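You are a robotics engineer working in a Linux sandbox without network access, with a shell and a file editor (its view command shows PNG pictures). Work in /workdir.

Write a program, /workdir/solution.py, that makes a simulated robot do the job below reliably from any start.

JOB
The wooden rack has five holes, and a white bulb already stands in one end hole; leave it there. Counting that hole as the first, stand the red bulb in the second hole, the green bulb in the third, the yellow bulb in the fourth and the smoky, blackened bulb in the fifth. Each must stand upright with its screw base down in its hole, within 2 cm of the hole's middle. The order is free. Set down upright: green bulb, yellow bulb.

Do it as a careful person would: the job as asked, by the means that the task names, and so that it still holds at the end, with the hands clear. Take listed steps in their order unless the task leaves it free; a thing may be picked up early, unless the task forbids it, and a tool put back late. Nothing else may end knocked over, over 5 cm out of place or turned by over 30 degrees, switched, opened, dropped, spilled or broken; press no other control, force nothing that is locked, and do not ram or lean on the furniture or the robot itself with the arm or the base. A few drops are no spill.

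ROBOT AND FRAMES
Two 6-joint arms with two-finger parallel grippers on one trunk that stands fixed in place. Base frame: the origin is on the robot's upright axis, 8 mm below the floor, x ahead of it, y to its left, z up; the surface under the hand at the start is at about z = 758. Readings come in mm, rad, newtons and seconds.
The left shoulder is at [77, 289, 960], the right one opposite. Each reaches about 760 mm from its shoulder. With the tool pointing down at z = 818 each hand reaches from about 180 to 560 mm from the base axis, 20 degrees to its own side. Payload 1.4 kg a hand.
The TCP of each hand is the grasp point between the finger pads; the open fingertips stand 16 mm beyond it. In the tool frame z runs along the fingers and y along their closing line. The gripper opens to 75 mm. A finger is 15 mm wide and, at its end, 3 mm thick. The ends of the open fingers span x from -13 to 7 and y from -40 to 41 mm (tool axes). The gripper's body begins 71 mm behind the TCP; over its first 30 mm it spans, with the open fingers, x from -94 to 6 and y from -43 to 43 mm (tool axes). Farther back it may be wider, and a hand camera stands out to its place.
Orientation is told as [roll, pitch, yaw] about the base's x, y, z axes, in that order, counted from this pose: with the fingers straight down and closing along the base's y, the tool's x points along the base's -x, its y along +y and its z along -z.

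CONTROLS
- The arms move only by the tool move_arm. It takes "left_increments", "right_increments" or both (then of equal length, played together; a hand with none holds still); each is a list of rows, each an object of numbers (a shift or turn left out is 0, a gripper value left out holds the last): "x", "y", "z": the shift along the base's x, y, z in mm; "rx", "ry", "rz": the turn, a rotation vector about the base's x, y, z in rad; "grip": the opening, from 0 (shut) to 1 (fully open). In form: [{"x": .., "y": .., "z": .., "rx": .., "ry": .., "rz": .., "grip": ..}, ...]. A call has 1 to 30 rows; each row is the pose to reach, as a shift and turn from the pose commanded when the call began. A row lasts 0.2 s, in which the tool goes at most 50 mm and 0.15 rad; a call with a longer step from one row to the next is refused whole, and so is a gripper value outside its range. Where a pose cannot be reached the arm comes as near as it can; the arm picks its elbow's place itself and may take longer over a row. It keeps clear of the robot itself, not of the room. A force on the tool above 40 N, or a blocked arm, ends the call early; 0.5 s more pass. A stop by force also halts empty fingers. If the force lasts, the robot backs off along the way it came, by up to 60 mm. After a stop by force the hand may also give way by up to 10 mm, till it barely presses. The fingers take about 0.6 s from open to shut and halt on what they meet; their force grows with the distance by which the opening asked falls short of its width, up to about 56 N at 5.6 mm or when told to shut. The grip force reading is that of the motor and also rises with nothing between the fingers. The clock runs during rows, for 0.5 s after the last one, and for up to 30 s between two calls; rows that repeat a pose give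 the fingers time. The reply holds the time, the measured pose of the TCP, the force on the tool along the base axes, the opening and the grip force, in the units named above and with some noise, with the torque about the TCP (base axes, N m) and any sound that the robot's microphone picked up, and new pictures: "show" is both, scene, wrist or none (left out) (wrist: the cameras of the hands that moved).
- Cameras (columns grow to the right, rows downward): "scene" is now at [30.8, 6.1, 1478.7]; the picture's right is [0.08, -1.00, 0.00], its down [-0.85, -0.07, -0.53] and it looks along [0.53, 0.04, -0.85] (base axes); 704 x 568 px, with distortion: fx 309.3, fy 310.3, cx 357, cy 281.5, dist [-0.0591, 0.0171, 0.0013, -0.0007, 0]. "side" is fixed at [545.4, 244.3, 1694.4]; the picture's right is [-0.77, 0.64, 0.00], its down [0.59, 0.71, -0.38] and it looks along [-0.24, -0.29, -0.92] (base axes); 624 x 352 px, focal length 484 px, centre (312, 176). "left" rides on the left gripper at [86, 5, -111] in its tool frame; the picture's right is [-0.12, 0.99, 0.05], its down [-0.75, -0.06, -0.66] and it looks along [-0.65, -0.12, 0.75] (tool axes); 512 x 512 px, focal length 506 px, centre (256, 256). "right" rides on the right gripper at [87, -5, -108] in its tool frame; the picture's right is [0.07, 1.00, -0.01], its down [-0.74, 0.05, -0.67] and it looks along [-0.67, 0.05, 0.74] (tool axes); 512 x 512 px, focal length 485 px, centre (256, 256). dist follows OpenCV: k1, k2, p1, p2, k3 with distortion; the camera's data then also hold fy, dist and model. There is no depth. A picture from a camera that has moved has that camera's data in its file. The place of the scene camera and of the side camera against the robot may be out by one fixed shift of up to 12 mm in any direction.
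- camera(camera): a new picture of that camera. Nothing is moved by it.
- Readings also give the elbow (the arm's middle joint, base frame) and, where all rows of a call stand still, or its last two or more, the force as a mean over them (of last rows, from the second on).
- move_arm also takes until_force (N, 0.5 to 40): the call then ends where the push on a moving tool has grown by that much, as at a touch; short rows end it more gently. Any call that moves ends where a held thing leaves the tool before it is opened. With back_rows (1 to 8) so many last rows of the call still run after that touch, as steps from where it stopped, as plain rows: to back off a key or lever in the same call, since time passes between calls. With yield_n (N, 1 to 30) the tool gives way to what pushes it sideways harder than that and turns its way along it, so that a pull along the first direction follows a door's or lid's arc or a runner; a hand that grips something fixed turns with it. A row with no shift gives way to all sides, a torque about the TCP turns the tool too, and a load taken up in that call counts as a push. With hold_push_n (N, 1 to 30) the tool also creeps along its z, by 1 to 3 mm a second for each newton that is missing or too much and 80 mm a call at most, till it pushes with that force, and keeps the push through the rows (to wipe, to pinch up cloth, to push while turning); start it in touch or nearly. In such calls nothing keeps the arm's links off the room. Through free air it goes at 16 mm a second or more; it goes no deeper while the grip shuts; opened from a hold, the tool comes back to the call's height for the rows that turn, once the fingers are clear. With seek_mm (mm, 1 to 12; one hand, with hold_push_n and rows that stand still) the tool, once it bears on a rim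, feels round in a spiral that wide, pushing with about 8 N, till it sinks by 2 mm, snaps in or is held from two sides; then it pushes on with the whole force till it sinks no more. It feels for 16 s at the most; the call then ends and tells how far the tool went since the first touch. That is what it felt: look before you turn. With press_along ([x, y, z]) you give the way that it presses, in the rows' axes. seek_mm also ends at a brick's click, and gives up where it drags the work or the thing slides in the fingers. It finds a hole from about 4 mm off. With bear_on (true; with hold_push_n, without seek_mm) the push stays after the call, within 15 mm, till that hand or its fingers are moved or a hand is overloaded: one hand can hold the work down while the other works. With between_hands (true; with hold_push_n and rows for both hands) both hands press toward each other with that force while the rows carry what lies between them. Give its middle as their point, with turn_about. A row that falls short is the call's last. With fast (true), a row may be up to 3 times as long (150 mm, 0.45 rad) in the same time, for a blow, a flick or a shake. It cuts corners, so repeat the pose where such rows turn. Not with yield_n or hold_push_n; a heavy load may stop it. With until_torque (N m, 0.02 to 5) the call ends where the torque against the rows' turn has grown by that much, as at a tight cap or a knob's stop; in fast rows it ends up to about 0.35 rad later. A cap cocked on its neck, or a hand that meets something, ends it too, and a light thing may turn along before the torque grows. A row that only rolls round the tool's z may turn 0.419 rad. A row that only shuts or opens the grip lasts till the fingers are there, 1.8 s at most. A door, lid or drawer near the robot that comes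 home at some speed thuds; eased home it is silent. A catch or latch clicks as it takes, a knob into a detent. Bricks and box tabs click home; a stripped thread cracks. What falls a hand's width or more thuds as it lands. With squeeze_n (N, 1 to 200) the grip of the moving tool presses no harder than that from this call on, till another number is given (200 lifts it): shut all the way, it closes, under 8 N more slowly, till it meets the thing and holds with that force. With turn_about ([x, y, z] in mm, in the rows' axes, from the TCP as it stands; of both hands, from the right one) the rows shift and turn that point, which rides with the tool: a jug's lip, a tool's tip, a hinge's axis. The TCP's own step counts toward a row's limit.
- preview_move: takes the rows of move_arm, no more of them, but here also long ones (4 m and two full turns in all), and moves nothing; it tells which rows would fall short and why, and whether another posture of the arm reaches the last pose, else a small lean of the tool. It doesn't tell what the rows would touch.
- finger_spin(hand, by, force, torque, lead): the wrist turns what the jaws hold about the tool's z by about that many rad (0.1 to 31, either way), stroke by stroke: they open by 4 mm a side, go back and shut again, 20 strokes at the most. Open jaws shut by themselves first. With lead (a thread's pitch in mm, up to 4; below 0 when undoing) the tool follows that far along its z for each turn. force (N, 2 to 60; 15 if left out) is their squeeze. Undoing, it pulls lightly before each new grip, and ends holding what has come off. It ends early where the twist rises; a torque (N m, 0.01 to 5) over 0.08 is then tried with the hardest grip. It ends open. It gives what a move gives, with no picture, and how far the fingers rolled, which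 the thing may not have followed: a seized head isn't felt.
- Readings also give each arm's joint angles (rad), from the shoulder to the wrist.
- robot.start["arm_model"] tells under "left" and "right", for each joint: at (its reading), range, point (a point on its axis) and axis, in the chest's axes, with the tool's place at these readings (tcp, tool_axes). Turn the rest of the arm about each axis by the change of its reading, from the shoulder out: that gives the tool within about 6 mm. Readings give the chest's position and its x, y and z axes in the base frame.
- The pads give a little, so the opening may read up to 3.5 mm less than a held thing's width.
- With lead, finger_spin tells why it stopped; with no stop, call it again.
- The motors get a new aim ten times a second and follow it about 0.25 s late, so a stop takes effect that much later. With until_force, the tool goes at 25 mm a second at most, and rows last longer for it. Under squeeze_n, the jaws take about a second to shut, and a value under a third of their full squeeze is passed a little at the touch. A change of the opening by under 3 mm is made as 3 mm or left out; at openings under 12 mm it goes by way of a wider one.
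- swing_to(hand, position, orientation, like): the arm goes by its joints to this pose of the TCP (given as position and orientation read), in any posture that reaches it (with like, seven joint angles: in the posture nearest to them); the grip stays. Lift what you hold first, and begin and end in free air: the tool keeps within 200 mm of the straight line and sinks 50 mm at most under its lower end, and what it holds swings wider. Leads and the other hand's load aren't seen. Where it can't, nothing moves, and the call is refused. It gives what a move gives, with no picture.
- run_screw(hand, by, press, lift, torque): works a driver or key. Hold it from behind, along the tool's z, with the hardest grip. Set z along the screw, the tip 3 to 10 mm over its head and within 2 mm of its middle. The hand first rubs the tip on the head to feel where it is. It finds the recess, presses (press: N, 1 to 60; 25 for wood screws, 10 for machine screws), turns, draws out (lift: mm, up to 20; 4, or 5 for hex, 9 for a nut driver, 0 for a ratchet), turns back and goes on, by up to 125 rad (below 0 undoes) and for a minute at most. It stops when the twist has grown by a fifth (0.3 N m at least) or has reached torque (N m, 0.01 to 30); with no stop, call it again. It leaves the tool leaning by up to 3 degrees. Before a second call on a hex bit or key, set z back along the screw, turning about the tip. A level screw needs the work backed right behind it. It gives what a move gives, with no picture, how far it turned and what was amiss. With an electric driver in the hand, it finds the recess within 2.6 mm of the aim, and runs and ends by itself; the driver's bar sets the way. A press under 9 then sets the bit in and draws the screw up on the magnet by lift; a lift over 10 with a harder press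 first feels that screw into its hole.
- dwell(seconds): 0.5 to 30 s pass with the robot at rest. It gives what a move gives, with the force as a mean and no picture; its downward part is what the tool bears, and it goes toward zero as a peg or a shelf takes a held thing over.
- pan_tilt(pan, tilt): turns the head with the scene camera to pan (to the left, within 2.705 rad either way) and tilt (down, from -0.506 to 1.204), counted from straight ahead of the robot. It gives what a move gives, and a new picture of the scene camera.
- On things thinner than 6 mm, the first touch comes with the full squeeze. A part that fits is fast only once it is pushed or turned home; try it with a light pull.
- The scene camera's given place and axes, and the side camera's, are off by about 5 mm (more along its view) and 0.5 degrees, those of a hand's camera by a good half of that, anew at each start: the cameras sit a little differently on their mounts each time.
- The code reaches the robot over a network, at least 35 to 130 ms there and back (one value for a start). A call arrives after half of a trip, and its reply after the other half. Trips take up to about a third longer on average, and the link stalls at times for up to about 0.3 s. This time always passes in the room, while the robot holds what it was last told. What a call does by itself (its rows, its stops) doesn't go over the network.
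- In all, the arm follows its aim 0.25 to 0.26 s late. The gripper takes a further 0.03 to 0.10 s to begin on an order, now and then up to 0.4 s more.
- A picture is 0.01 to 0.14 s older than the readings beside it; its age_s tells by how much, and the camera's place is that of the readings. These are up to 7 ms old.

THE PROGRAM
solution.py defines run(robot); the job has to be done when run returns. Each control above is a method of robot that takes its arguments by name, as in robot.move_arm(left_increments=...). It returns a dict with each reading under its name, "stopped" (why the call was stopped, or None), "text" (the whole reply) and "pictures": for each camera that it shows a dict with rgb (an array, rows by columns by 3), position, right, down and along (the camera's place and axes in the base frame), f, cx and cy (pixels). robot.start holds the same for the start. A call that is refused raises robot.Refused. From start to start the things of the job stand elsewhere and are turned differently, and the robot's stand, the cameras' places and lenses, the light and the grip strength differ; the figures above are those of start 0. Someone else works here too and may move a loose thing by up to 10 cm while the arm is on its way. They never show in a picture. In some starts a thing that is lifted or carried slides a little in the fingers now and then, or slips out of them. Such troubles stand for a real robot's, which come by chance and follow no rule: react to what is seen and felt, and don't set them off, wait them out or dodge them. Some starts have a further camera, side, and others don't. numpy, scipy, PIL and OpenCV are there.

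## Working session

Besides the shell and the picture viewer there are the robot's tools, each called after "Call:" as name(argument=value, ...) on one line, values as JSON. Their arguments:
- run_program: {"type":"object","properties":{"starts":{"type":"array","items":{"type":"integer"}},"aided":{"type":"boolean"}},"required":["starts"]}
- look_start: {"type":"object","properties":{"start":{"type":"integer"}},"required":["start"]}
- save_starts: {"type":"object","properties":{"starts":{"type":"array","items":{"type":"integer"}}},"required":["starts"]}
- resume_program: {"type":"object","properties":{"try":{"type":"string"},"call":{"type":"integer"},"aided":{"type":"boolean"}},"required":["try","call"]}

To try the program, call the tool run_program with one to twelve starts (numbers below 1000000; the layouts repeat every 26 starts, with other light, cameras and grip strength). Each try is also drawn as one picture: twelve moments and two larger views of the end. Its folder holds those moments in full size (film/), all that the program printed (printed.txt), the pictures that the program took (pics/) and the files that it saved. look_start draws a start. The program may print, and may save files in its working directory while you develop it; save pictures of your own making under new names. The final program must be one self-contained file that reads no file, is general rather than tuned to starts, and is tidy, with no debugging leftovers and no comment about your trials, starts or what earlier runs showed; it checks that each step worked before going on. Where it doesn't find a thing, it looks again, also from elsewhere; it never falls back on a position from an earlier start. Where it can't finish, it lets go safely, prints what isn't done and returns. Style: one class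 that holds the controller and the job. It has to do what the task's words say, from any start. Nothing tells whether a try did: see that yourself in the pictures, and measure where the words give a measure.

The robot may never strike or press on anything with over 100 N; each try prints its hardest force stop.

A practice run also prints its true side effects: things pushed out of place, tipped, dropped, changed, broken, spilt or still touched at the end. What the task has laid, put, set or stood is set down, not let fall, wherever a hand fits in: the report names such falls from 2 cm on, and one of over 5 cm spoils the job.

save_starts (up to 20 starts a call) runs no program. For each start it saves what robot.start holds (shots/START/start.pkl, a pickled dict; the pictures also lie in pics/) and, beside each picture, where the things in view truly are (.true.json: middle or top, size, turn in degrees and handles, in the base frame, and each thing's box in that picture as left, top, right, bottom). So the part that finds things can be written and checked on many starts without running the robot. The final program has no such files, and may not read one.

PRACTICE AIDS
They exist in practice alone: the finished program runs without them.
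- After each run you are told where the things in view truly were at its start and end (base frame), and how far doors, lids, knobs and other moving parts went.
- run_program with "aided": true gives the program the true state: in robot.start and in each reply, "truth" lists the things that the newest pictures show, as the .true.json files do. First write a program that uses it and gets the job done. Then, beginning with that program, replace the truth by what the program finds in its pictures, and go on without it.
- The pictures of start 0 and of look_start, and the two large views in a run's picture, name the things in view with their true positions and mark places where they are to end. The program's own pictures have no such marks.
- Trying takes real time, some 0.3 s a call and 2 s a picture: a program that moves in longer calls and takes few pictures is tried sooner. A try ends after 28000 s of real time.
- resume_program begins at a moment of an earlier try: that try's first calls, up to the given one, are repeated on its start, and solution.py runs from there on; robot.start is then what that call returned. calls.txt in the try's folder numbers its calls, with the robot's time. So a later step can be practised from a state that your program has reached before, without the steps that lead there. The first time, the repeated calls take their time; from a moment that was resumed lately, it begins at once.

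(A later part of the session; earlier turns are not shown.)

```bash
cd /workdir && ls . dev dev/src runs && cat dev/src/a_const.py dev/src/b_geo.py
```

```text
.:
dev
pics
runs
shots
solution.py
start0

dev:
ba.py
chk.py
fitj.py
fitk.py
fitk2.py
head.py
head2.py
jf.py
kin.py
lay.py
lib.py
m0.png
m1.png
mont.py
p075.png
p076.png
prof.py
src
t_head.py

dev/src:
a_const.py
b_geo.py

runs:
002_start0
002_start11
003_start12
004_start0
004_start12
005_start0
006_start0
007_start11
007_start27
007_start28
007_start29
007_start30
007_start31
007_start32
007_start33
"""Stand four loose bulbs in their holes of the rack.

Lengths are in mm and angles in rad, in the base frame. The head camera finds
the things. Each arm then calibrates itself on the rack's holes, and its hand
camera guides every grip and every insertion by fitting outlines to edges.
"""
import itertools
from types import SimpleNamespace as Record

import cv2
import numpy as np
from scipy.optimize import least_squares
from scipy.spatial.transform import Rotation

# The job: holes are counted from 0, which holds the white bulb.
HOLE_OF = {"red": 1, "green": 2, "yellow": 3, "smoky": 4}
HUES = {"red": (0, 20), "green": (140, 35), "yellow": (48, 16)}  # degrees

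# A bulb, measured along its axis from the globe's centre.
GLOBE = 29.4
NECK = np.array([[18, 24.0], [21, 22.6], [24, 21.0], [27, 19.4], [30, 18.0],
                 [33, 16.9], [36, 16.0], [39, 15.1], [42, 14.3], [46, 13.5]])
SCREW = 12.9
COLLAR, LAST_THREAD, FOOT = 49.5, 66.8, 74.5
LYING_DIP = 0.22

# The rack. Its frame lies in the middle of its top, x towards the last hole.
RACK_LENGTH, RACK_WIDTH, RACK_HEIGHT = 340.0, 70.0, 30.0
HOLE_RADIUS, HOLE_DEPTH, HOLE_PITCH = 14.5, 22.0, 68.0
HOLES = np.outer(np.arange(-2, 3), [HOLE_PITCH, 0, 0])
SEAT = FOOT - HOLE_DEPTH

# The robot and the part of the bench that is searched.
SIDE = {"left": 1, "right": -1}
UP = np.array([0.0, 0.0, 1.0])
TOOL_DOWN = np.diag([-1.0, 1.0, -1.0])
OPEN = 75.0
BENCH_X, BENCH_Y, BENCH_Z = (210, 760), (-560, 560), 755.0
JOINT_STICTION = np.array([9, 22, 0, -24, 14, 10, 12]) * 1e-3
# Cross-sections of a finger: z, least x, most x, thickness (tool axes).
FINGER = np.array([[-65, -62, 12, 24], [-33, -40, 8, 14], [-14, -24, 6, 8],
                   [9, -5, 7, 4], [16, 0, 7, 3]], float)


def unit(v):
    return v / np.maximum(np.linalg.norm(v, axis=-1, keepdims=True), 1e-9)


def norm(v):
    return np.linalg.norm(v, axis=-1)


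def dot(a, b):
    return np.sum(a * b, axis=-1, keepdims=True)


def turn(vector):
    return Rotation.from_rotvec(vector).as_matrix()


def turn_between(start, end):
    return Rotation.from_matrix(end @ start.T).as_rotvec()


def level(angle):
    """Horizontal unit vectors at these bearings."""
    angle = np.asarray(angle, float)
    return np.stack([np.cos(angle), np.sin(angle), 0 * angle], axis=-1)


def grid(*axes):
    return np.stack(np.meshgrid(*axes, indexing="ij"), -1).reshape(-1, len(axes))


def best_apart(points, scores, spacing, count):
    """Indices of the best scores whose points keep a spacing from each other."""
    scores, found = np.array(scores, float), []
    while len(found) < count and np.isfinite(scores.max()):
        found.append(int(scores.argmax()))
        scores[norm(points - points[found[-1]]) < spacing] = -np.inf
    return found


def finger_points(gap, side, heights):
    """Corners and mid-points of a finger's cross-sections, in the tool frame."""
    points = []
    for z in heights:
        low, high, thick = (np.interp(z, FINGER[:, 0], FINGER[:, i]) for i in (1, 2, 3))
        points += [[x, side * (gap / 2 + y), z]
                   for x in (low, (low + high) / 2, high) for y in (0, thick)]
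    return np.array(points)


# Pictures ------------------------------------------------------------------

def make_view(picture):
    """A picture with its camera's data, in brightness and two colour contrasts."""
    rgb = np.asarray(picture["rgb"], np.float32)
    red, green, blue = cv2.split(rgb)
    tone = cv2.merge([cv2.GaussianBlur(0.3 * red + 0.59 * green + 0.11 * blue, (0, 0), 0.7),
                      cv2.GaussianBlur(1.2 * (red - green), (0, 0), 1.0),
                      cv2.GaussianBlur(1.2 * ((red + green) / 2 - blue), (0, 0), 1.0)])
    return Record(
        rgb=rgb, tone=tone, clear=np.ones(rgb.shape[:2], np.float32), fields={},
        eye=np.array(picture["position"], float),
        axes=np.column_stack([picture["right"], picture["down"], picture["along"]]),
        focal=np.array([picture["f"], picture.get("fy", picture["f"])]),
        middle=np.array([picture["cx"], picture["cy"]]) - 0.5, dist=picture.get("dist"))


def distortion(view, xy):
    if view.dist is None:
        return 0.0
    k1, k2, p1, p2, k3 = view.dist
    r2, tangential = dot(xy, xy), np.array([p2, p1])
    return xy * (r2 * (k1 + r2 * (k2 + r2 * k3)) + 2 * dot(xy, tangential)) + r2 * tangential


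def project(view, points):
    local = (points - view.eye) @ view.axes
    xy = np.clip(local[..., :2] / np.maximum(local[..., 2:], 1.0), -5, 5)
    return (xy + distortion(view, xy)) * view.focal + view.middle


def rays(view, pixels):
    seen = xy = (np.asarray(pixels, float) - view.middle) / view.focal
    for _ in range(6):
        xy = seen - distortion(view, xy)
    return unit(np.concatenate([xy, np.ones_like(xy[..., :1])], -1) @ view.axes.T)


def at_height(view, directions, z):
    """Where lines of sight meet a horizontal plane."""
    return view.eye + directions * (z - view.eye[2]) / directions[..., 2:]


def sample(image, pixels):
    """Interpolated values of an image at any array of pixels; 0 outside it."""
    flat = np.asarray(pixels, np.float32).reshape(-1, 2)
    padded = np.pad(flat, ((0, -len(flat) % 1024), (0, 0))).reshape(-1, 1024, 2)
    values = cv2.remap(image, padded, None, cv2.INTER_LINEAR)
    values = values.reshape(-1, *image.shape[2:])[:len(flat)]
    return values.reshape(np.shape(pixels)[:-1] + image.shape[2:])


def hide(view, points, margin):
    """The view with the convex hull of these points left out."""
    hull = cv2.convexHull(np.round(project(view, points)).astype(np.int32))
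    clear = view.clear.copy()
    cv2.fillConvexPoly(clear, hull, 0)
    cv2.polylines(clear, [hull], True, 0, 2 * margin + 1)
    return Record(**{**vars(view), "clear": clear})


def edge_field(view, blur):
    """Edge directions as doubled angles; each clear edge has a length near 1."""
    if blur not in view.fields:
        tone = cv2.GaussianBlur(view.tone, (0, 0), blur)
        gx, gy = cv2.Sobel(tone, -1, 1, 0, scale=1 / 8), cv2.Sobel(tone, -1, 0, 1, scale=1 / 8)
        xx, yy, xy = (gx * gx).sum(2), (gy * gy).sum(2), (gx * gy).sum(2)
        strength = xx + yy + 4 * np.percentile(xx + yy, 30) + 0.2
        view.fields[blur] = cv2.merge([(xx - yy) / strength, 2 * xy / strength])
    return view.fields[blur]


def colour_mask(view, name):
    hue, saturation, value = cv2.split(
        cv2.cvtColor(cv2.GaussianBlur(view.rgb, (0, 0), 0.8) / 255, cv2.COLOR_RGB2HSV))
    if name == "white":
        return ((saturation < 0.3) & (value > 0.5)).astype(np.float32)
    middle, width = HUES[name]
    near = np.abs((hue - middle + 180) % 360 - 180) < width
    return (near & (saturation > (0.35 if name == "green" else 0.55))
            & (value > 0.15)).astype(np.float32)


# Outlines ------------------------------------------------------------------
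# An outline holds points on a thing's edges, their tangents, whether each is
# seen and the part that it belongs to. Leading axes count candidate poses.

def joined(**parts):
    shapes = [points.shape for points, _, _ in parts.values()]
    return Record(
        points=np.concatenate([p[0] for p in parts.values()], -2),
        tangents=np.concatenate([np.broadcast_to(p[1], s)
                                 for p, s in zip(parts.values(), shapes)], -2),
        seen=np.concatenate([np.broadcast_to(p[2], s[:-1] + (1,))[..., 0]
                             for p, s in zip(parts.values(), shapes)], -1),
        part=np.repeat(list(parts), [s[-2] for s in shapes]))


def globe_rim(eye, centre, count):
    """Points and tangents of a globe's silhouette."""
    centre = centre[..., None, :]
    towards = unit(eye - centre)
    sine = GLOBE / norm(eye - centre)[..., None]
    first = unit(np.cross(towards, [0.6, 0.8, 0.0]))
    angle = np.linspace(0, 2 * np.pi, count, endpoint=False)[:, None]
    out = np.cos(angle) * first + np.sin(angle) * np.cross(towards, first)
    return (centre + GLOBE * (sine * towards + np.sqrt(np.abs(1 - sine ** 2)) * out),
            np.cross(towards, out))


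def bulb_outline(eye, centre, axis, clear_glass, count=64):
    """The outline of a bulb; axis points from the globe's centre to the foot."""
    rim, rim_tangents = globe_rim(eye, centre, count)
    centre, axis = centre[..., None, :], np.broadcast_to(axis, centre.shape)[..., None, :]
    along = dot(eye - centre, axis)
    near = unit(eye - centre - along * axis + 1e-6)
    across, side = np.maximum(dot(eye - centre, near), 1e-3), np.cross(axis, near)

    def surface(height, radius, angle):
        out = np.cos(angle) * near + np.sin(angle) * side
        points = centre + height * axis + radius * out
        beside_globe = norm(np.cross(unit(points - eye), centre - eye))[..., None] > GLOBE + 1
        return points, out, beside_globe

    def flanks(height, radius, slope, through_glass):
        height, radius, slope = (np.tile(v + 0 * height, 2)[:, None]
                                 for v in (height, radius, slope))
        cosine = (radius + slope * (along - height)) / across
        sign = np.repeat([1, -1], len(height) // 2)[:, None]
        points, out, free = surface(height, radius, sign * np.arccos(np.clip(cosine, -1, 1)))
        return (points, unit(np.cross(out - slope * axis, eye - points)),
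                (np.abs(cosine) < 0.9) & (free | through_glass))

    def ring(height, spread, number):
        points, out, free = surface(height, SCREW, np.linspace(-spread, spread, number)[:, None])
        return points, np.cross(axis, out), (free | clear_glass) & (along < height)

    return joined(
        globe=(rim, rim_tangents, dot(rim - centre, axis) < 13),
        neck=flanks(NECK[:, 0], NECK[:, 1], np.gradient(NECK[:, 1], NECK[:, 0]), False),
        screw=flanks(np.linspace(COLLAR + 3, LAST_THREAD - 1, count // 10), SCREW, 0, clear_glass),
        end=ring(LAST_THREAD, 1.3, count // 4),
        collar=ring(COLLAR, 3.0, count // 2) if clear_glass else ring(COLLAR, 1.1, count // 5))


def rack_outline(eye, centre, axes, holes, count=32):
    """The rims of these holes and the edges of the rack's top."""
    angle = np.tile(np.linspace(0, 2 * np.pi, count, endpoint=False), len(holes))
    rims = np.repeat(HOLES[list(holes)], count, 0) + HOLE_RADIUS * level(angle)
    sides = grid(np.linspace(-0.48, 0.48, count) * RACK_LENGTH,
                 [-RACK_WIDTH / 2, RACK_WIDTH / 2], [0])
    ends = grid([-RACK_LENGTH / 2, RACK_LENGTH / 2],
                np.linspace(-0.4, 0.4, count // 3) * RACK_WIDTH, [0])
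    to_base = np.swapaxes(axes, -1, -2)

    def placed(points, tangents):
        return centre[..., None, :] + points @ to_base, np.atleast_2d(tangents) @ to_base, True

    return joined(hole=placed(rims, level(angle + np.pi / 2)),
                  side=placed(sides, [1.0, 0, 0]), end=placed(ends, [0, 1.0, 0]))


def in_picture(view, outline):
    """An outline's pixels, their normals and which of them can be seen."""
    pixels = project(view, outline.points)
    along = unit(project(view, outline.points + 0.1 * outline.tangents) - pixels)
    inside = ((pixels > 4) & (pixels < np.array(view.clear.shape[::-1]) - 5)).all(-1)
    return (pixels, np.stack([-along[..., 1], along[..., 0]], -1),
            outline.seen & inside & (sample(view.clear, pixels) > 0.99))


def agreement(view, outline, blur):
    """For each point, how well an edge runs along the outline, and if it is seen."""
    pixels, normals, seen = in_picture(view, outline)
    field = sample(edge_field(view, blur), pixels)
    nx, ny = normals[..., 0], normals[..., 1]
    return (field[..., 0] * (nx * nx - ny * ny) + field[..., 1] * 2 * nx * ny) * seen, seen


def match(view, outline, blur=0.8, parts=None):
    """How well a picture shows an outline: near 1 if fully, near 0 by chance."""
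    values, seen = agreement(view, outline, blur)
    used = np.isin(outline.part, parts or outline.part)
    return values[..., used].sum(-1) / np.maximum(seen[..., used].sum(-1), 0.35 * used.sum() + 1)


def nearest_edges(view, pixels, normals, reach, dark_inside):
    """The offset of the likeliest edge along each normal, and a weight for it."""
    steps = np.arange(-reach - 1, reach + 1.01, 0.5)
    along = np.stack([normals[:, 1], -normals[:, 0]], -1)
    spots = (pixels[:, None, None] + steps[:, None, None] * normals[:, None, None]
             + np.arange(-1.5, 2)[:, None] * along[:, None, None])
    spots = np.clip(spots, 0, np.array(view.clear.shape[::-1]) - 1)
    profile = sample(view.tone, spots).mean(2)
    slope = profile[:, 2:] - profile[:, :-2]
    strength = np.where(dark_inside[:, None], np.maximum(slope[..., 0], 0), norm(slope))
    before, here, after = strength[:, :-2], strength[:, 1:-1], strength[:, 2:]
    peaks = here * ((here >= before) & (here > after))
    best = (np.sqrt(peaks) * np.exp(-(steps[2:-2] / reach) ** 2)).argmax(1)
    before, here, after, peak = (v[np.arange(len(best)), best]
                                 for v in (before, here, after, peaks))
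    fine = 0.25 * (after - before) / np.maximum(2 * here - before - after, 1e-3)
    return steps[2:-2][best] + np.clip(fine, -0.25, 0.25), peak ** 2 / (peak ** 2 + 9)


def fit_outline(view, outline_at, spreads, reaches):
    """Parameters that lay an outline on the edges; each has a prior of 0 +- spread."""
    spreads = np.asarray(spreads, float)
    x, probes = np.zeros(len(spreads)), np.vstack([0 * spreads, 0.01 * np.diag(spreads)])
    for reach in reaches:
        outline = outline_at(x * spreads + probes)
        pixels, normals, seen = in_picture(view, outline)
        if seen[0].sum() < 8:
            break
        pixels, normals, part = pixels[:, seen[0]], normals[0, seen[0]], outline.part[seen[0]]
        offsets, weights = nearest_edges(view, pixels[0], normals, reach, part == "hole")
        slopes = ((pixels[1:] - pixels[0]) * normals).sum(-1).T / 0.01
        step = 0 * x
        for scale in (1.0, 0.6, 0.4, 0.3, 0.25):
            robust = weights / (1 + ((offsets - slopes @ step) / (scale * reach)) ** 2) ** 2
            step = np.linalg.solve((slopes.T * robust) @ slopes + np.eye(len(x)),
                                   (slopes.T * robust) @ offsets - x)
        x = x + step
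    return x * spreads


def fit_bulb(view, bulb, shift, lean, reaches=(8, 5, 3, 3), parts=None):
    """The bulb moved onto its edges, by about shift and lean, with its match."""
    def pose(x):
        return bulb.centre + x[..., :3], unit(bulb.axis + np.cross(x[..., 3:], bulb.axis))

    def outline_at(x):
        return bulb_outline(view.eye, *pose(x), bulb.name == "smoky")

    x = fit_outline(view, outline_at, np.r_[shift * np.ones(3), [lean] * 3], reaches)
    centre, axis = pose(x)
    return Record(name=bulb.name, centre=centre, axis=axis, match=match(view, outline_at(x)))


def fit_rack(view, rack, holes, spreads, reaches):
    """The rack moved onto its edges, with its match."""
    def pose(x):
        return rack.centre + x[..., :3], turn(x[..., 3:]) @ rack.axes

    def outline_at(x):
        return rack_outline(view.eye, *pose(x), holes)

    x = fit_outline(view, outline_at, spreads, reaches)
    centre, axes = pose(x)
    return Record(centre=centre, axes=axes, match=match(view, outline_at(x)))


def hole_tops(rack):
    return rack.centre + HOLES @ rack.axes.T


# Finding things from the head ----------------------------------------------

def disc(view, centres, radii, count=12):
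    """Pixels on rings of these radii (mm) round points."""
    rings = np.multiply.outer(radii, level(np.arange(count) * 2 * np.pi / count)[:, :2])
    scale = view.focal[0] / ((centres - view.eye) @ view.axes[:, 2])
    return project(view, centres)[..., None, :] + scale[..., None, None] * rings.reshape(-1, 2)


def find_globes(view, bench):
    """For each loose bulb, the likely places of its globe, the likeliest first."""
    spots = grid(np.arange(*BENCH_X, 3.0), np.arange(*BENCH_Y, 3.0), [bench + FOOT])
    roundness = match(view, joined(globe=(*globe_rim(view.eye, spots, 28), True)))
    spots, roundness = spots[roundness > 0.12], roundness[roundness > 0.12]
    if not len(spots):
        return {name: [] for name in HOLE_OF}
    inside, around = disc(view, spots, [6, 12, 18, 24]), disc(view, spots, [37, 42])
    tone, ground = sample(view.tone, inside), np.median(sample(view.tone, around), 1)
    scores, coloured = {}, 0
    for name in HUES:
        mask = colour_mask(view, name) * view.clear
        share = sample(mask, inside).mean(1)
        coloured = coloured + share
        scores[name] = np.where(share > 0.5, roundness + share - sample(mask, around).mean(1), 0)
    tint = np.median(norm(tone[..., 1:]) / (tone[..., 0] + 20), 1)
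    soot = 1 - np.percentile(tone[..., 0], 3, axis=1) / (ground[:, 0] + 1)
    light = np.median(tone[..., 0], 1) / (ground[:, 0] + 1)
    scores["smoky"] = (1.5 * roundness + np.clip(soot, 0, 0.45) + 0.3 - coloured
                       - np.maximum(tint - 0.2, 0) - np.maximum(light - 1.25, 0))
    return {name: [spots[i] for i in best_apart(spots, score, 35, 3) if score[i] > 1.0]
            for name, score in scores.items()}


def find_dark_spots(view, height):
    """Places at this height that look like an empty hole."""
    spots = grid(np.arange(*BENCH_X, 2.0), np.arange(*BENCH_Y, 2.0), [height])
    light = np.ascontiguousarray(view.tone[..., 0])
    ring = level(np.arange(8) * np.pi / 4)
    inner = sample(light, project(view, spots[:, None] + 0.6 * HOLE_RADIUS * ring))
    outer = sample(light, project(view, spots[:, None] + 1.35 * HOLE_RADIUS * ring))
    contrast = (outer.min(1) - inner.max(1)) / (outer.mean(1) + 10)
    return [spots[i] for i in best_apart(spots, contrast, 25, 10) if contrast[i] > 0.1]


def find_rack(view, bench, globes, height_spread):
    """The rack, from pairs of holes or seated globes; None if it is not seen."""
    marks = find_dark_spots(view, bench + RACK_HEIGHT)
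    marks += [at_height(view, globes[name][0] - view.eye, bench + RACK_HEIGHT + SEAT) - SEAT * UP
              for name in HUES if globes[name]]
    white, best, best_score = colour_mask(view, "white"), None, 1.3
    for first, second in itertools.permutations(marks, 2):
        steps = int(round(norm(second - first) / HOLE_PITCH))
        if not 1 <= steps <= 3 or abs(norm(second - first) / steps - HOLE_PITCH) > 6:
            continue
        along = unit(second - first)
        for index in range(1, 5 - steps):
            rack = Record(centre=(first + second) / 2 - along * (index + steps / 2 - 2) * HOLE_PITCH,
                          axes=np.column_stack([along, np.cross(UP, along), UP]))
            whiteness = sample(white, disc(view, hole_tops(rack)[0] + SEAT * UP, [8, 18])).mean()
            if whiteness < 0.3:
                continue
            empty = [i for i in range(1, 5) if match(
                view, rack_outline(view.eye, rack.centre, rack.axes, [i]), parts=["hole"]) > 0.4]
            rack = fit_rack(view, rack, empty, [15, 15, height_spread, 1e-3, 1e-3, 0.05], (3, 2, 2))
            filled = match(view, joined(globe=(
                *globe_rim(view.eye, hole_tops(rack) + SEAT * UP, 28), True)), 1.2)
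            filled[empty] = 1
            score = rack.match + filled.mean() + 0.3 * whiteness
            if score > best_score:
                best, best_score = rack, score
    return best
```

```bash
cd /workdir && cat dev/lib.py dev/t_head.py dev/kin.py dev/mont.py; echo ------; cat dev/head2.py; echo -----; cat solution.py
```

```text
import glob,pickle,sys,time,os
for f in sorted(glob.glob('/workdir/dev/src/*.py')): exec(compile(open(f).read(),f,'exec'))
from mont import mont
np.set_printoptions(suppress=True,precision=1,linewidth=200)
def loadlog(run): return pickle.load(open(run+'/log.pkl','rb'))
TN={'red':'red bulb','green':'green bulb','yellow':'yellow bulb','smoky':'blackened bulb','white':'white bulb'}
def truerack(T):
    a=np.array(T['white bulb']['centre']); b=np.array(T['empty hole of the bulb rack']['top']); u=unit((b-a)*[1,1,0])
    return Record(centre=np.array(T['wooden bulb rack']['centre'])+[0,0,15],axes=np.column_stack([u,np.cross(UP,u),UP]))
def draw(view,outlines,k=1,im=None):
    if im is None: im=cv2.resize(view.rgb[...,::-1]*(0.7+0.3*view.clear[...,None])+(1-view.clear[...,None])*[40,0,0],None,fx=k,fy=k,interpolation=cv2.INTER_CUBIC).clip(0,255).astype(np.uint8)
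    for o,col in zip(outlines,[(255,0,255),(0,255,255),(255,255,0),(0,0,255)]*5):
        p,n,s=in_picture(view,o)
        for q in p[s]: cv2.circle(im,tuple(np.round(((q+.5)*k-.5)*8).astype(int)),8,col,-1,cv2.LINE_AA,3)
    return im
from lib import *
for run in sorted(glob.glob('runs/00[27]_*')):
    log=loadlog(run); r=[x[2] for x in log if x[0]=='pan_tilt'][0]; T={t['name']:t for t in r['truth']}
    t0=time.time(); v=make_view(r['pictures']['scene']); G=find_globes(v,BENCH_Z); t1=time.time(); rack=find_rack(v,BENCH_Z,G,30); t2=time.time(); tr=truerack(T)
    if rack is None: print(run,'none'); continue
    b=rack.centre[2]-30; G=find_globes(v,b); off=rack.centre-tr.centre
    print(run,'%.1f %.1f'%(t1-t0,t2-t1),off,np.degrees(turn_between(tr.axes,rack.axes))[2:],'%.2f'%rack.match,*[(len(g),g[0]-T[TN[n]]['centre']-[0,0,22.5]-off) for n,g in G.items()])
import numpy as np, pickle
from scipy.spatial.transform import Rotation as Ro
class Kin:
    def __init__(s, m, chest):
        s.at=np.array(m['at']); s.rng=np.array(m['range']); s.pt=np.array(m['point'])+chest; s.ax=np.array(m['axis'])
        s.tcp=np.array(m['tcp'])+chest; s.R=np.array(m['tool_axes']).T
    def fk(s,q):
        R=np.eye(3); t=np.zeros(3); P=[];A=[]
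        for i in range(7):
            P.append(R@s.pt[i]+t); A.append(R@s.ax[i])
            Ri=Ro.from_rotvec(s.ax[i]*(q[i]-s.at[i])).as_matrix()
            t=t+R@(s.pt[i]-Ri@s.pt[i]); R=R@Ri
        return R@s.tcp+t, R@s.R, np.array(P), np.array(A)
    def ik(s,p,R,q0=None):
        q=(s.at if q0 is None else q0).copy()
        for it in range(60):
            pp,RR,P,A=s.fk(q)
            e=np.r_[p-pp, 200*Ro.from_matrix(R@RR.T).as_rotvec()]
            if np.linalg.norm(e)<0.05: break
            J=np.r_[np.cross(A,pp-P).T,200*A.T]
            dq=np.linalg.solve(J.T@J+25*np.eye(7),J.T@e)
            dq*=min(1,0.4/np.abs(dq).max())
            q=np.clip(q+dq,s.rng[:,0],s.rng[:,1])
        return q,np.linalg.norm(e)
DOWN=np.diag([-1.,1,-1])
def rz(a): return Ro.from_rotvec([0,0,a]).as_matrix()
def ry(a): return Ro.from_rotvec([0,a,0]).as_matrix()
if __name__=='__main__':
    d=pickle.load(open('shots/0/start.pkl','rb'))
    k=Kin(d['arm_model']['right'],np.array(d['chest position']))
    for z in (830,900,960):
      for roll in (0,45,60,90,135,180):
        row=[]
        for tilt in (0,10,20,30,45,60,75,90):
            R=ry(-np.radians(tilt))@rz(np.radians(roll))@DOWN
            ok=[]
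            q=None
            for r in range(150,800,10):
                qq,e=k.ik(np.array([60+r,-300,z]),R,q)
                if e<0.5: ok.append(r); q=qq
            row.append(f'{tilt}:{ok[0]}-{ok[-1]}' if ok else f'{tilt}:none')
        print(z,roll,' '.join(row))
import sys,glob,cv2,numpy as np
def mont(files,out,cols=4,size=400):
    ims=[]
    for f in files:
        im=cv2.imread(f) if isinstance(f,str) else f
        im=cv2.resize(im,(size,int(round(size*im.shape[0]/im.shape[1]))),interpolation=cv2.INTER_AREA if size<im.shape[1] else cv2.INTER_CUBIC)
        if isinstance(f,str): cv2.putText(im,f.split('/')[-1][:-4],(3,14),0,0.5,(0,255,255),1)
        ims.append(im)
    H=max(i.shape[0] for i in ims); ims=[np.pad(i,((0,H-i.shape[0]),(0,0),(0,0))) for i in ims]
    while len(ims)%cols: ims.append(ims[0]*0)
    cv2.imwrite(out,np.vstack([np.hstack(ims[i:i+cols]) for i in range(0,len(ims),cols)]))
if __name__=='__main__':
    mont(sys.argv[3:],'/workdir/dev/m0.png',int(sys.argv[1]),int(sys.argv[2]))
------
import numpy as np, pickle, os, time
from scipy.spatial.transform import Rotation as Ro
DOWN=np.diag([-1.,1,-1])
def rv(v): return Ro.from_rotvec(v).as_matrix()
class C:
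    def __init__(s,robot):
        s.r=robot; s.last=robot.start; s.log=[('start',{},robot.start)]
    def call(s,name,**k):
        s.last=getattr(s.r,name)(**k); s.log.append((name,k,s.last)); return s.last
    def pose(s,h):
        return np.array(s.last[h+'_position']), Ro.from_euler('xyz',s.last[h+'_orientation']).as_matrix()@DOWN
    def go(s,h,p,R,show=None,hold=0,**k):
        p0,R0=s.pose(h); d=np.array(p)-p0; w=Ro.from_matrix(R@R0.T).as_rotvec()
        n=int(max(1,np.ceil(max(np.linalg.norm(d)/40,np.linalg.norm(w)/0.13))))
        rows=[dict(zip(['x','y','z','rx','ry','rz'],map(float,np.r_[d,w]*min(1,(i+1)/n)))) for i in range(n+hold)]
        if show: k['show']=show
        r=s.call('move_arm',**{h+'_increments':rows},**k)
        p1,R1=s.pose(h)
        print(h,np.round(p),'err',np.round(p1-p,1),np.round(np.degrees(Ro.from_matrix(R1@R.T).as_rotvec()),1),r['stopped'],r[h+'_contact_force'],r['clock'])
        return r
def orient(h,p,tilt,yaw):
    b=np.array([60,300 if h=='left' else -300]); a=np.arctan2(p[1]-b[1],p[0]-b[0])
    return rv(np.radians(tilt)*np.array([np.sin(a),-np.cos(a),0]))@rv([0,0,np.radians(yaw)])@DOWN
import numpy as np, pickle
from scipy.spatial.transform import Rotation as Ro
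class Kin:
    def __init__(s, m, chest):
        s.at=np.array(m['at']); s.rng=np.array(m['range']); s.pt=np.array(m['point'])+chest; s.ax=np.array(m['axis'])
        s.tcp=np.array(m['tcp'])+chest; s.R=np.array(m['tool_axes']).T
    def fk(s,q):
        R=np.eye(3); t=np.zeros(3); P=[];A=[]
        for i in range(7):
            P.append(R@s.pt[i]+t); A.append(R@s.ax[i])
            Ri=Ro.from_rotvec(s.ax[i]*(q[i]-s.at[i])).as_matrix()
            t=t+R@(s.pt[i]-Ri@s.pt[i]); R=R@Ri
        return R@s.tcp+t, R@s.R, np.array(P), np.array(A)
    def ik(s,p,R,q0=None):
        q=(s.at if q0 is None else q0).copy()
        for it in range(60):
            pp,RR,P,A=s.fk(q)
            e=np.r_[p-pp, 200*Ro.from_matrix(R@RR.T).as_rotvec()]
            if np.linalg.norm(e)<0.05: break
            J=np.r_[np.cross(A,pp-P).T,200*A.T]
            dq=np.linalg.solve(J.T@J+25*np.eye(7),J.T@e)
            dq*=min(1,0.4/np.abs(dq).max())
            q=np.clip(q+dq,s.rng[:,0],s.rng[:,1])
        return q,np.linalg.norm(e)
DOWN=np.diag([-1.,1,-1])
def rz(a): return Ro.from_rotvec([0,0,a]).as_matrix()
def ry(a): return Ro.from_rotvec([0,a,0]).as_matrix()

class X(C):
    def __init__(c,robot):
        super().__init__(robot); np.set_printoptions(suppress=True,precision=1,linewidth=200)
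        c.K={h:Kin(robot.start['arm_model'][h],np.array(robot.start['chest position'])) for h in('left','right')}
        c.cmd={h:c.pose(h) for h in c.K}
        c.off={'right':np.radians([-0.2,2.6,0,-3.8,3.9,0.9,-3.1]),'left':np.radians([.2,-1,0,1.7,-2.3,-.7,0])}
        c.T={t['name']:t for t in robot.start['truth']}
    def true(c,h): return c.K[h].fk(np.array(c.last[h+'_joint angles'])+c.off[h])[:2]
    def to(c,h,p,R,v=40,dith=0,grip=None,**k):
        D=np.array([9,22,0,-24,14,10,12])/1000; K=c.K[h]; want=np.array(p,float)
        q,e=K.ik(want,R,np.array(c.last[h+'_joint angles'])); p,R,P,A=K.fk(q-c.off[h]); J=np.r_[np.cross(A,p-P).T,A.T]
        p0,R0=c.cmd[h]; d=p-p0; w=Ro.from_matrix(R@R0.T).as_rotvec()
        n=int(max(1,np.ceil(max(np.linalg.norm(d)/v,np.linalg.norm(w)/0.13))))
        amps=[x*(-1)**i for i,x in enumerate(np.linspace(dith,0,9))] if dith else []
        rows=[np.r_[d,w]*(i+1)/n for i in range(n)]+[np.r_[d,w]+J@D*a for a in amps]
        c.call('move_arm',**{h+'_increments':[dict(zip(['x','y','z','rx','ry','rz'],map(float,r))) for r in rows]},**k)
        c.cmd[h]=(p,R); c.rep(h,'to %s ik %.1f err %s'%(want,e,c.true(h)[0]-want))
    def rep(c,h,t):
        for x in c.last.get('truth',[]): c.T[x['name']]=x
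        b=c.T[c.b]; print(t,c.last[h+'_contact_force'],c.last[h+'_finger_gap'],c.last[h+'_gripper_force'],c.last['stopped'] or '','|',b['centre'],b['tilt'],'rack',c.T['wooden bulb rack']['centre'],c.last.get('sound',''))
    def grip(c,h,g,**k):
        c.call('move_arm',**{h+'_increments':[{'grip':g}]},**k); c.rep(h,'grip %s'%g)
-----
import numpy as np, pickle, os, time
from scipy.spatial.transform import Rotation as Ro
DOWN=np.diag([-1.,1,-1])
def rv(v): return Ro.from_rotvec(v).as_matrix()
class C:
    def __init__(s,robot):
        s.r=robot; s.last=robot.start; s.log=[('start',{},robot.start)]
    def call(s,name,**k):
        s.last=getattr(s.r,name)(**k); s.log.append((name,k,s.last)); return s.last
    def pose(s,h):
        return np.array(s.last[h+'_position']), Ro.from_euler('xyz',s.last[h+'_orientation']).as_matrix()@DOWN
    def go(s,h,p,R,show=None,hold=0,**k):
        p0,R0=s.pose(h); d=np.array(p)-p0; w=Ro.from_matrix(R@R0.T).as_rotvec()
        n=int(max(1,np.ceil(max(np.linalg.norm(d)/40,np.linalg.norm(w)/0.13))))
        rows=[dict(zip(['x','y','z','rx','ry','rz'],map(float,np.r_[d,w]*min(1,(i+1)/n)))) for i in range(n+hold)]
        if show: k['show']=show
        r=s.call('move_arm',**{h+'_increments':rows},**k)
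        p1,R1=s.pose(h)
        print(h,np.round(p),'err',np.round(p1-p,1),np.round(np.degrees(Ro.from_matrix(R1@R.T).as_rotvec()),1),r['stopped'],r[h+'_contact_force'],r['clock'])
        return r
def orient(h,p,tilt,yaw):
    b=np.array([60,300 if h=='left' else -300]); a=np.arctan2(p[1]-b[1],p[0]-b[0])
    return rv(np.radians(tilt)*np.array([np.sin(a),-np.cos(a),0]))@rv([0,0,np.radians(yaw)])@DOWN
import numpy as np, pickle
from scipy.spatial.transform import Rotation as Ro
class Kin:
    def __init__(s, m, chest):
        s.at=np.array(m['at']); s.rng=np.array(m['range']); s.pt=np.array(m['point'])+chest; s.ax=np.array(m['axis'])
        s.tcp=np.array(m['tcp'])+chest; s.R=np.array(m['tool_axes']).T
    def fk(s,q):
        R=np.eye(3); t=np.zeros(3); P=[];A=[]
        for i in range(7):
            P.append(R@s.pt[i]+t); A.append(R@s.ax[i])
            Ri=Ro.from_rotvec(s.ax[i]*(q[i]-s.at[i])).as_matrix()
            t=t+R@(s.pt[i]-Ri@s.pt[i]); R=R@Ri
        return R@s.tcp+t, R@s.R, np.array(P), np.array(A)
    def ik(s,p,R,q0=None):
        q=(s.at if q0 is None else q0).copy()
        for it in range(60):
            pp,RR,P,A=s.fk(q)
            e=np.r_[p-pp, 200*Ro.from_matrix(R@RR.T).as_rotvec()]
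            if np.linalg.norm(e)<0.05: break
            J=np.r_[np.cross(A,pp-P).T,200*A.T]
            dq=np.linalg.solve(J.T@J+25*np.eye(7),J.T@e)
            dq*=min(1,0.4/np.abs(dq).max())
            q=np.clip(q+dq,s.rng[:,0],s.rng[:,1])
        return q,np.linalg.norm(e)
DOWN=np.diag([-1.,1,-1])
def rz(a): return Ro.from_rotvec([0,0,a]).as_matrix()
def ry(a): return Ro.from_rotvec([0,a,0]).as_matrix()

class X(C):
    def __init__(c,robot):
        super().__init__(robot); np.set_printoptions(suppress=True,precision=1,linewidth=200)
        c.K={h:Kin(robot.start['arm_model'][h],np.array(robot.start['chest position'])) for h in('left','right')}
        c.cmd={h:c.pose(h) for h in c.K}
        c.off={'right':np.radians([-0.2,2.6,0,-3.8,3.9,0.9,-3.1]),'left':np.radians([.2,-1,0,1.7,-2.3,-.7,0])}
        c.T={t['name']:t for t in robot.start['truth']}
    def true(c,h): return c.K[h].fk(np.array(c.last[h+'_joint angles'])+c.off[h])[:2]
    def to(c,h,p,R,v=40,dith=0,grip=None,**k):
        D=np.array([9,22,0,-24,14,10,12])/1000; K=c.K[h]; want=np.array(p,float)
        q,e=K.ik(want,R,np.array(c.last[h+'_joint angles'])); p,R,P,A=K.fk(q-c.off[h]); J=np.r_[np.cross(A,p-P).T,A.T]
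        p0,R0=c.cmd[h]; d=p-p0; w=Ro.from_matrix(R@R0.T).as_rotvec()
        n=int(max(1,np.ceil(max(np.linalg.norm(d)/v,np.linalg.norm(w)/0.13))))
        amps=[x*(-1)**i for i,x in enumerate(np.linspace(dith,0,9))] if dith else []
        rows=[np.r_[d,w]*(i+1)/n for i in range(n)]+[np.r_[d,w]+J@D*a for a in amps]
        c.call('move_arm',**{h+'_increments':[dict(zip(['x','y','z','rx','ry','rz'],map(float,r))) for r in rows]},**k)
        c.cmd[h]=(p,R); c.rep(h,'to %s ik %.1f err %s'%(want,e,c.true(h)[0]-want))
    def rep(c,h,t):
        for x in c.last.get('truth',[]): c.T[x['name']]=x
        b=c.T[c.b]; print(t,c.last[h+'_contact_force'],c.last[h+'_finger_gap'],c.last[h+'_gripper_force'],c.last['stopped'] or '','|',b['centre'],b['tilt'],'rack',c.T['wooden bulb rack']['centre'],c.last.get('sound',''))
    def grip(c,h,g,**k):
        c.call('move_arm',**{h+'_increments':[{'grip':g}]},**k); c.rep(h,'grip %s'%g)
def run(robot):
    c=X(robot); c.b='yellow bulb'; c.off={h:np.zeros(7) for h in c.off}; c.rep=lambda *a:None
    park={h:np.array([250,s*470,1020]) for h,s in (('left',1),('right',-1))}
    M={}
    for h in park:
        p,R=c.pose(h); k=robot.start['pictures'][h]; M[h]=(R.T@(k['position']-p),R.T@np.c_[k['right'],k['down'],k['along']],k['f'])
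    for h in park: c.to(h,park[h],DOWN)
    r=c.call('pan_tilt',pan=0.0,tilt=1.0)
    T={t['name']:t for t in r['truth']}
    rc=np.array(T['wooden bulb rack']['centre']); z0=rc[2]-15
    def aim(h,P,D,tilt,yaw,row=110):
        for t in range(tilt,50,4):
            R=orient(h,P,t,yaw); d=R@M[h][1]@[0,(row-256)/M[h][2],1]; d/=np.linalg.norm(d)
            p=P-d*D-R@M[h][0]
            if p[2]<z0+185: p=p+d*(z0+185-p[2])/d[2]
            if c.K[h].ik(p+[15,0,15],R)[1]<0.2: return c.to(h,p,R,show='wrist',dith=0.001)
        print('no',h,P)
    for h,s in (('right',1),('left',-1)):
        for D,tilt,yaw,row in ((380,5,0,110),(300,25,0,110),(340,15,45,130),(340,10,90,200),(280,30,90,200),(260,10,70,180)):
            aim(h,rc+[0,-34,15],D,tilt,s*yaw,row)
        for b in (('yellow','blackened') if s>0 else ('green','red')):
            g=np.array(T[b+' bulb']['centre'])+[0,0,22]
            aim(h,g,240,20,s*70,130)
            if b=='blackened': aim(h,g,300,0,20,130)
        c.to(h,park[h],DOWN)
    pickle.dump(c.log,open('log.pkl','wb'))
```

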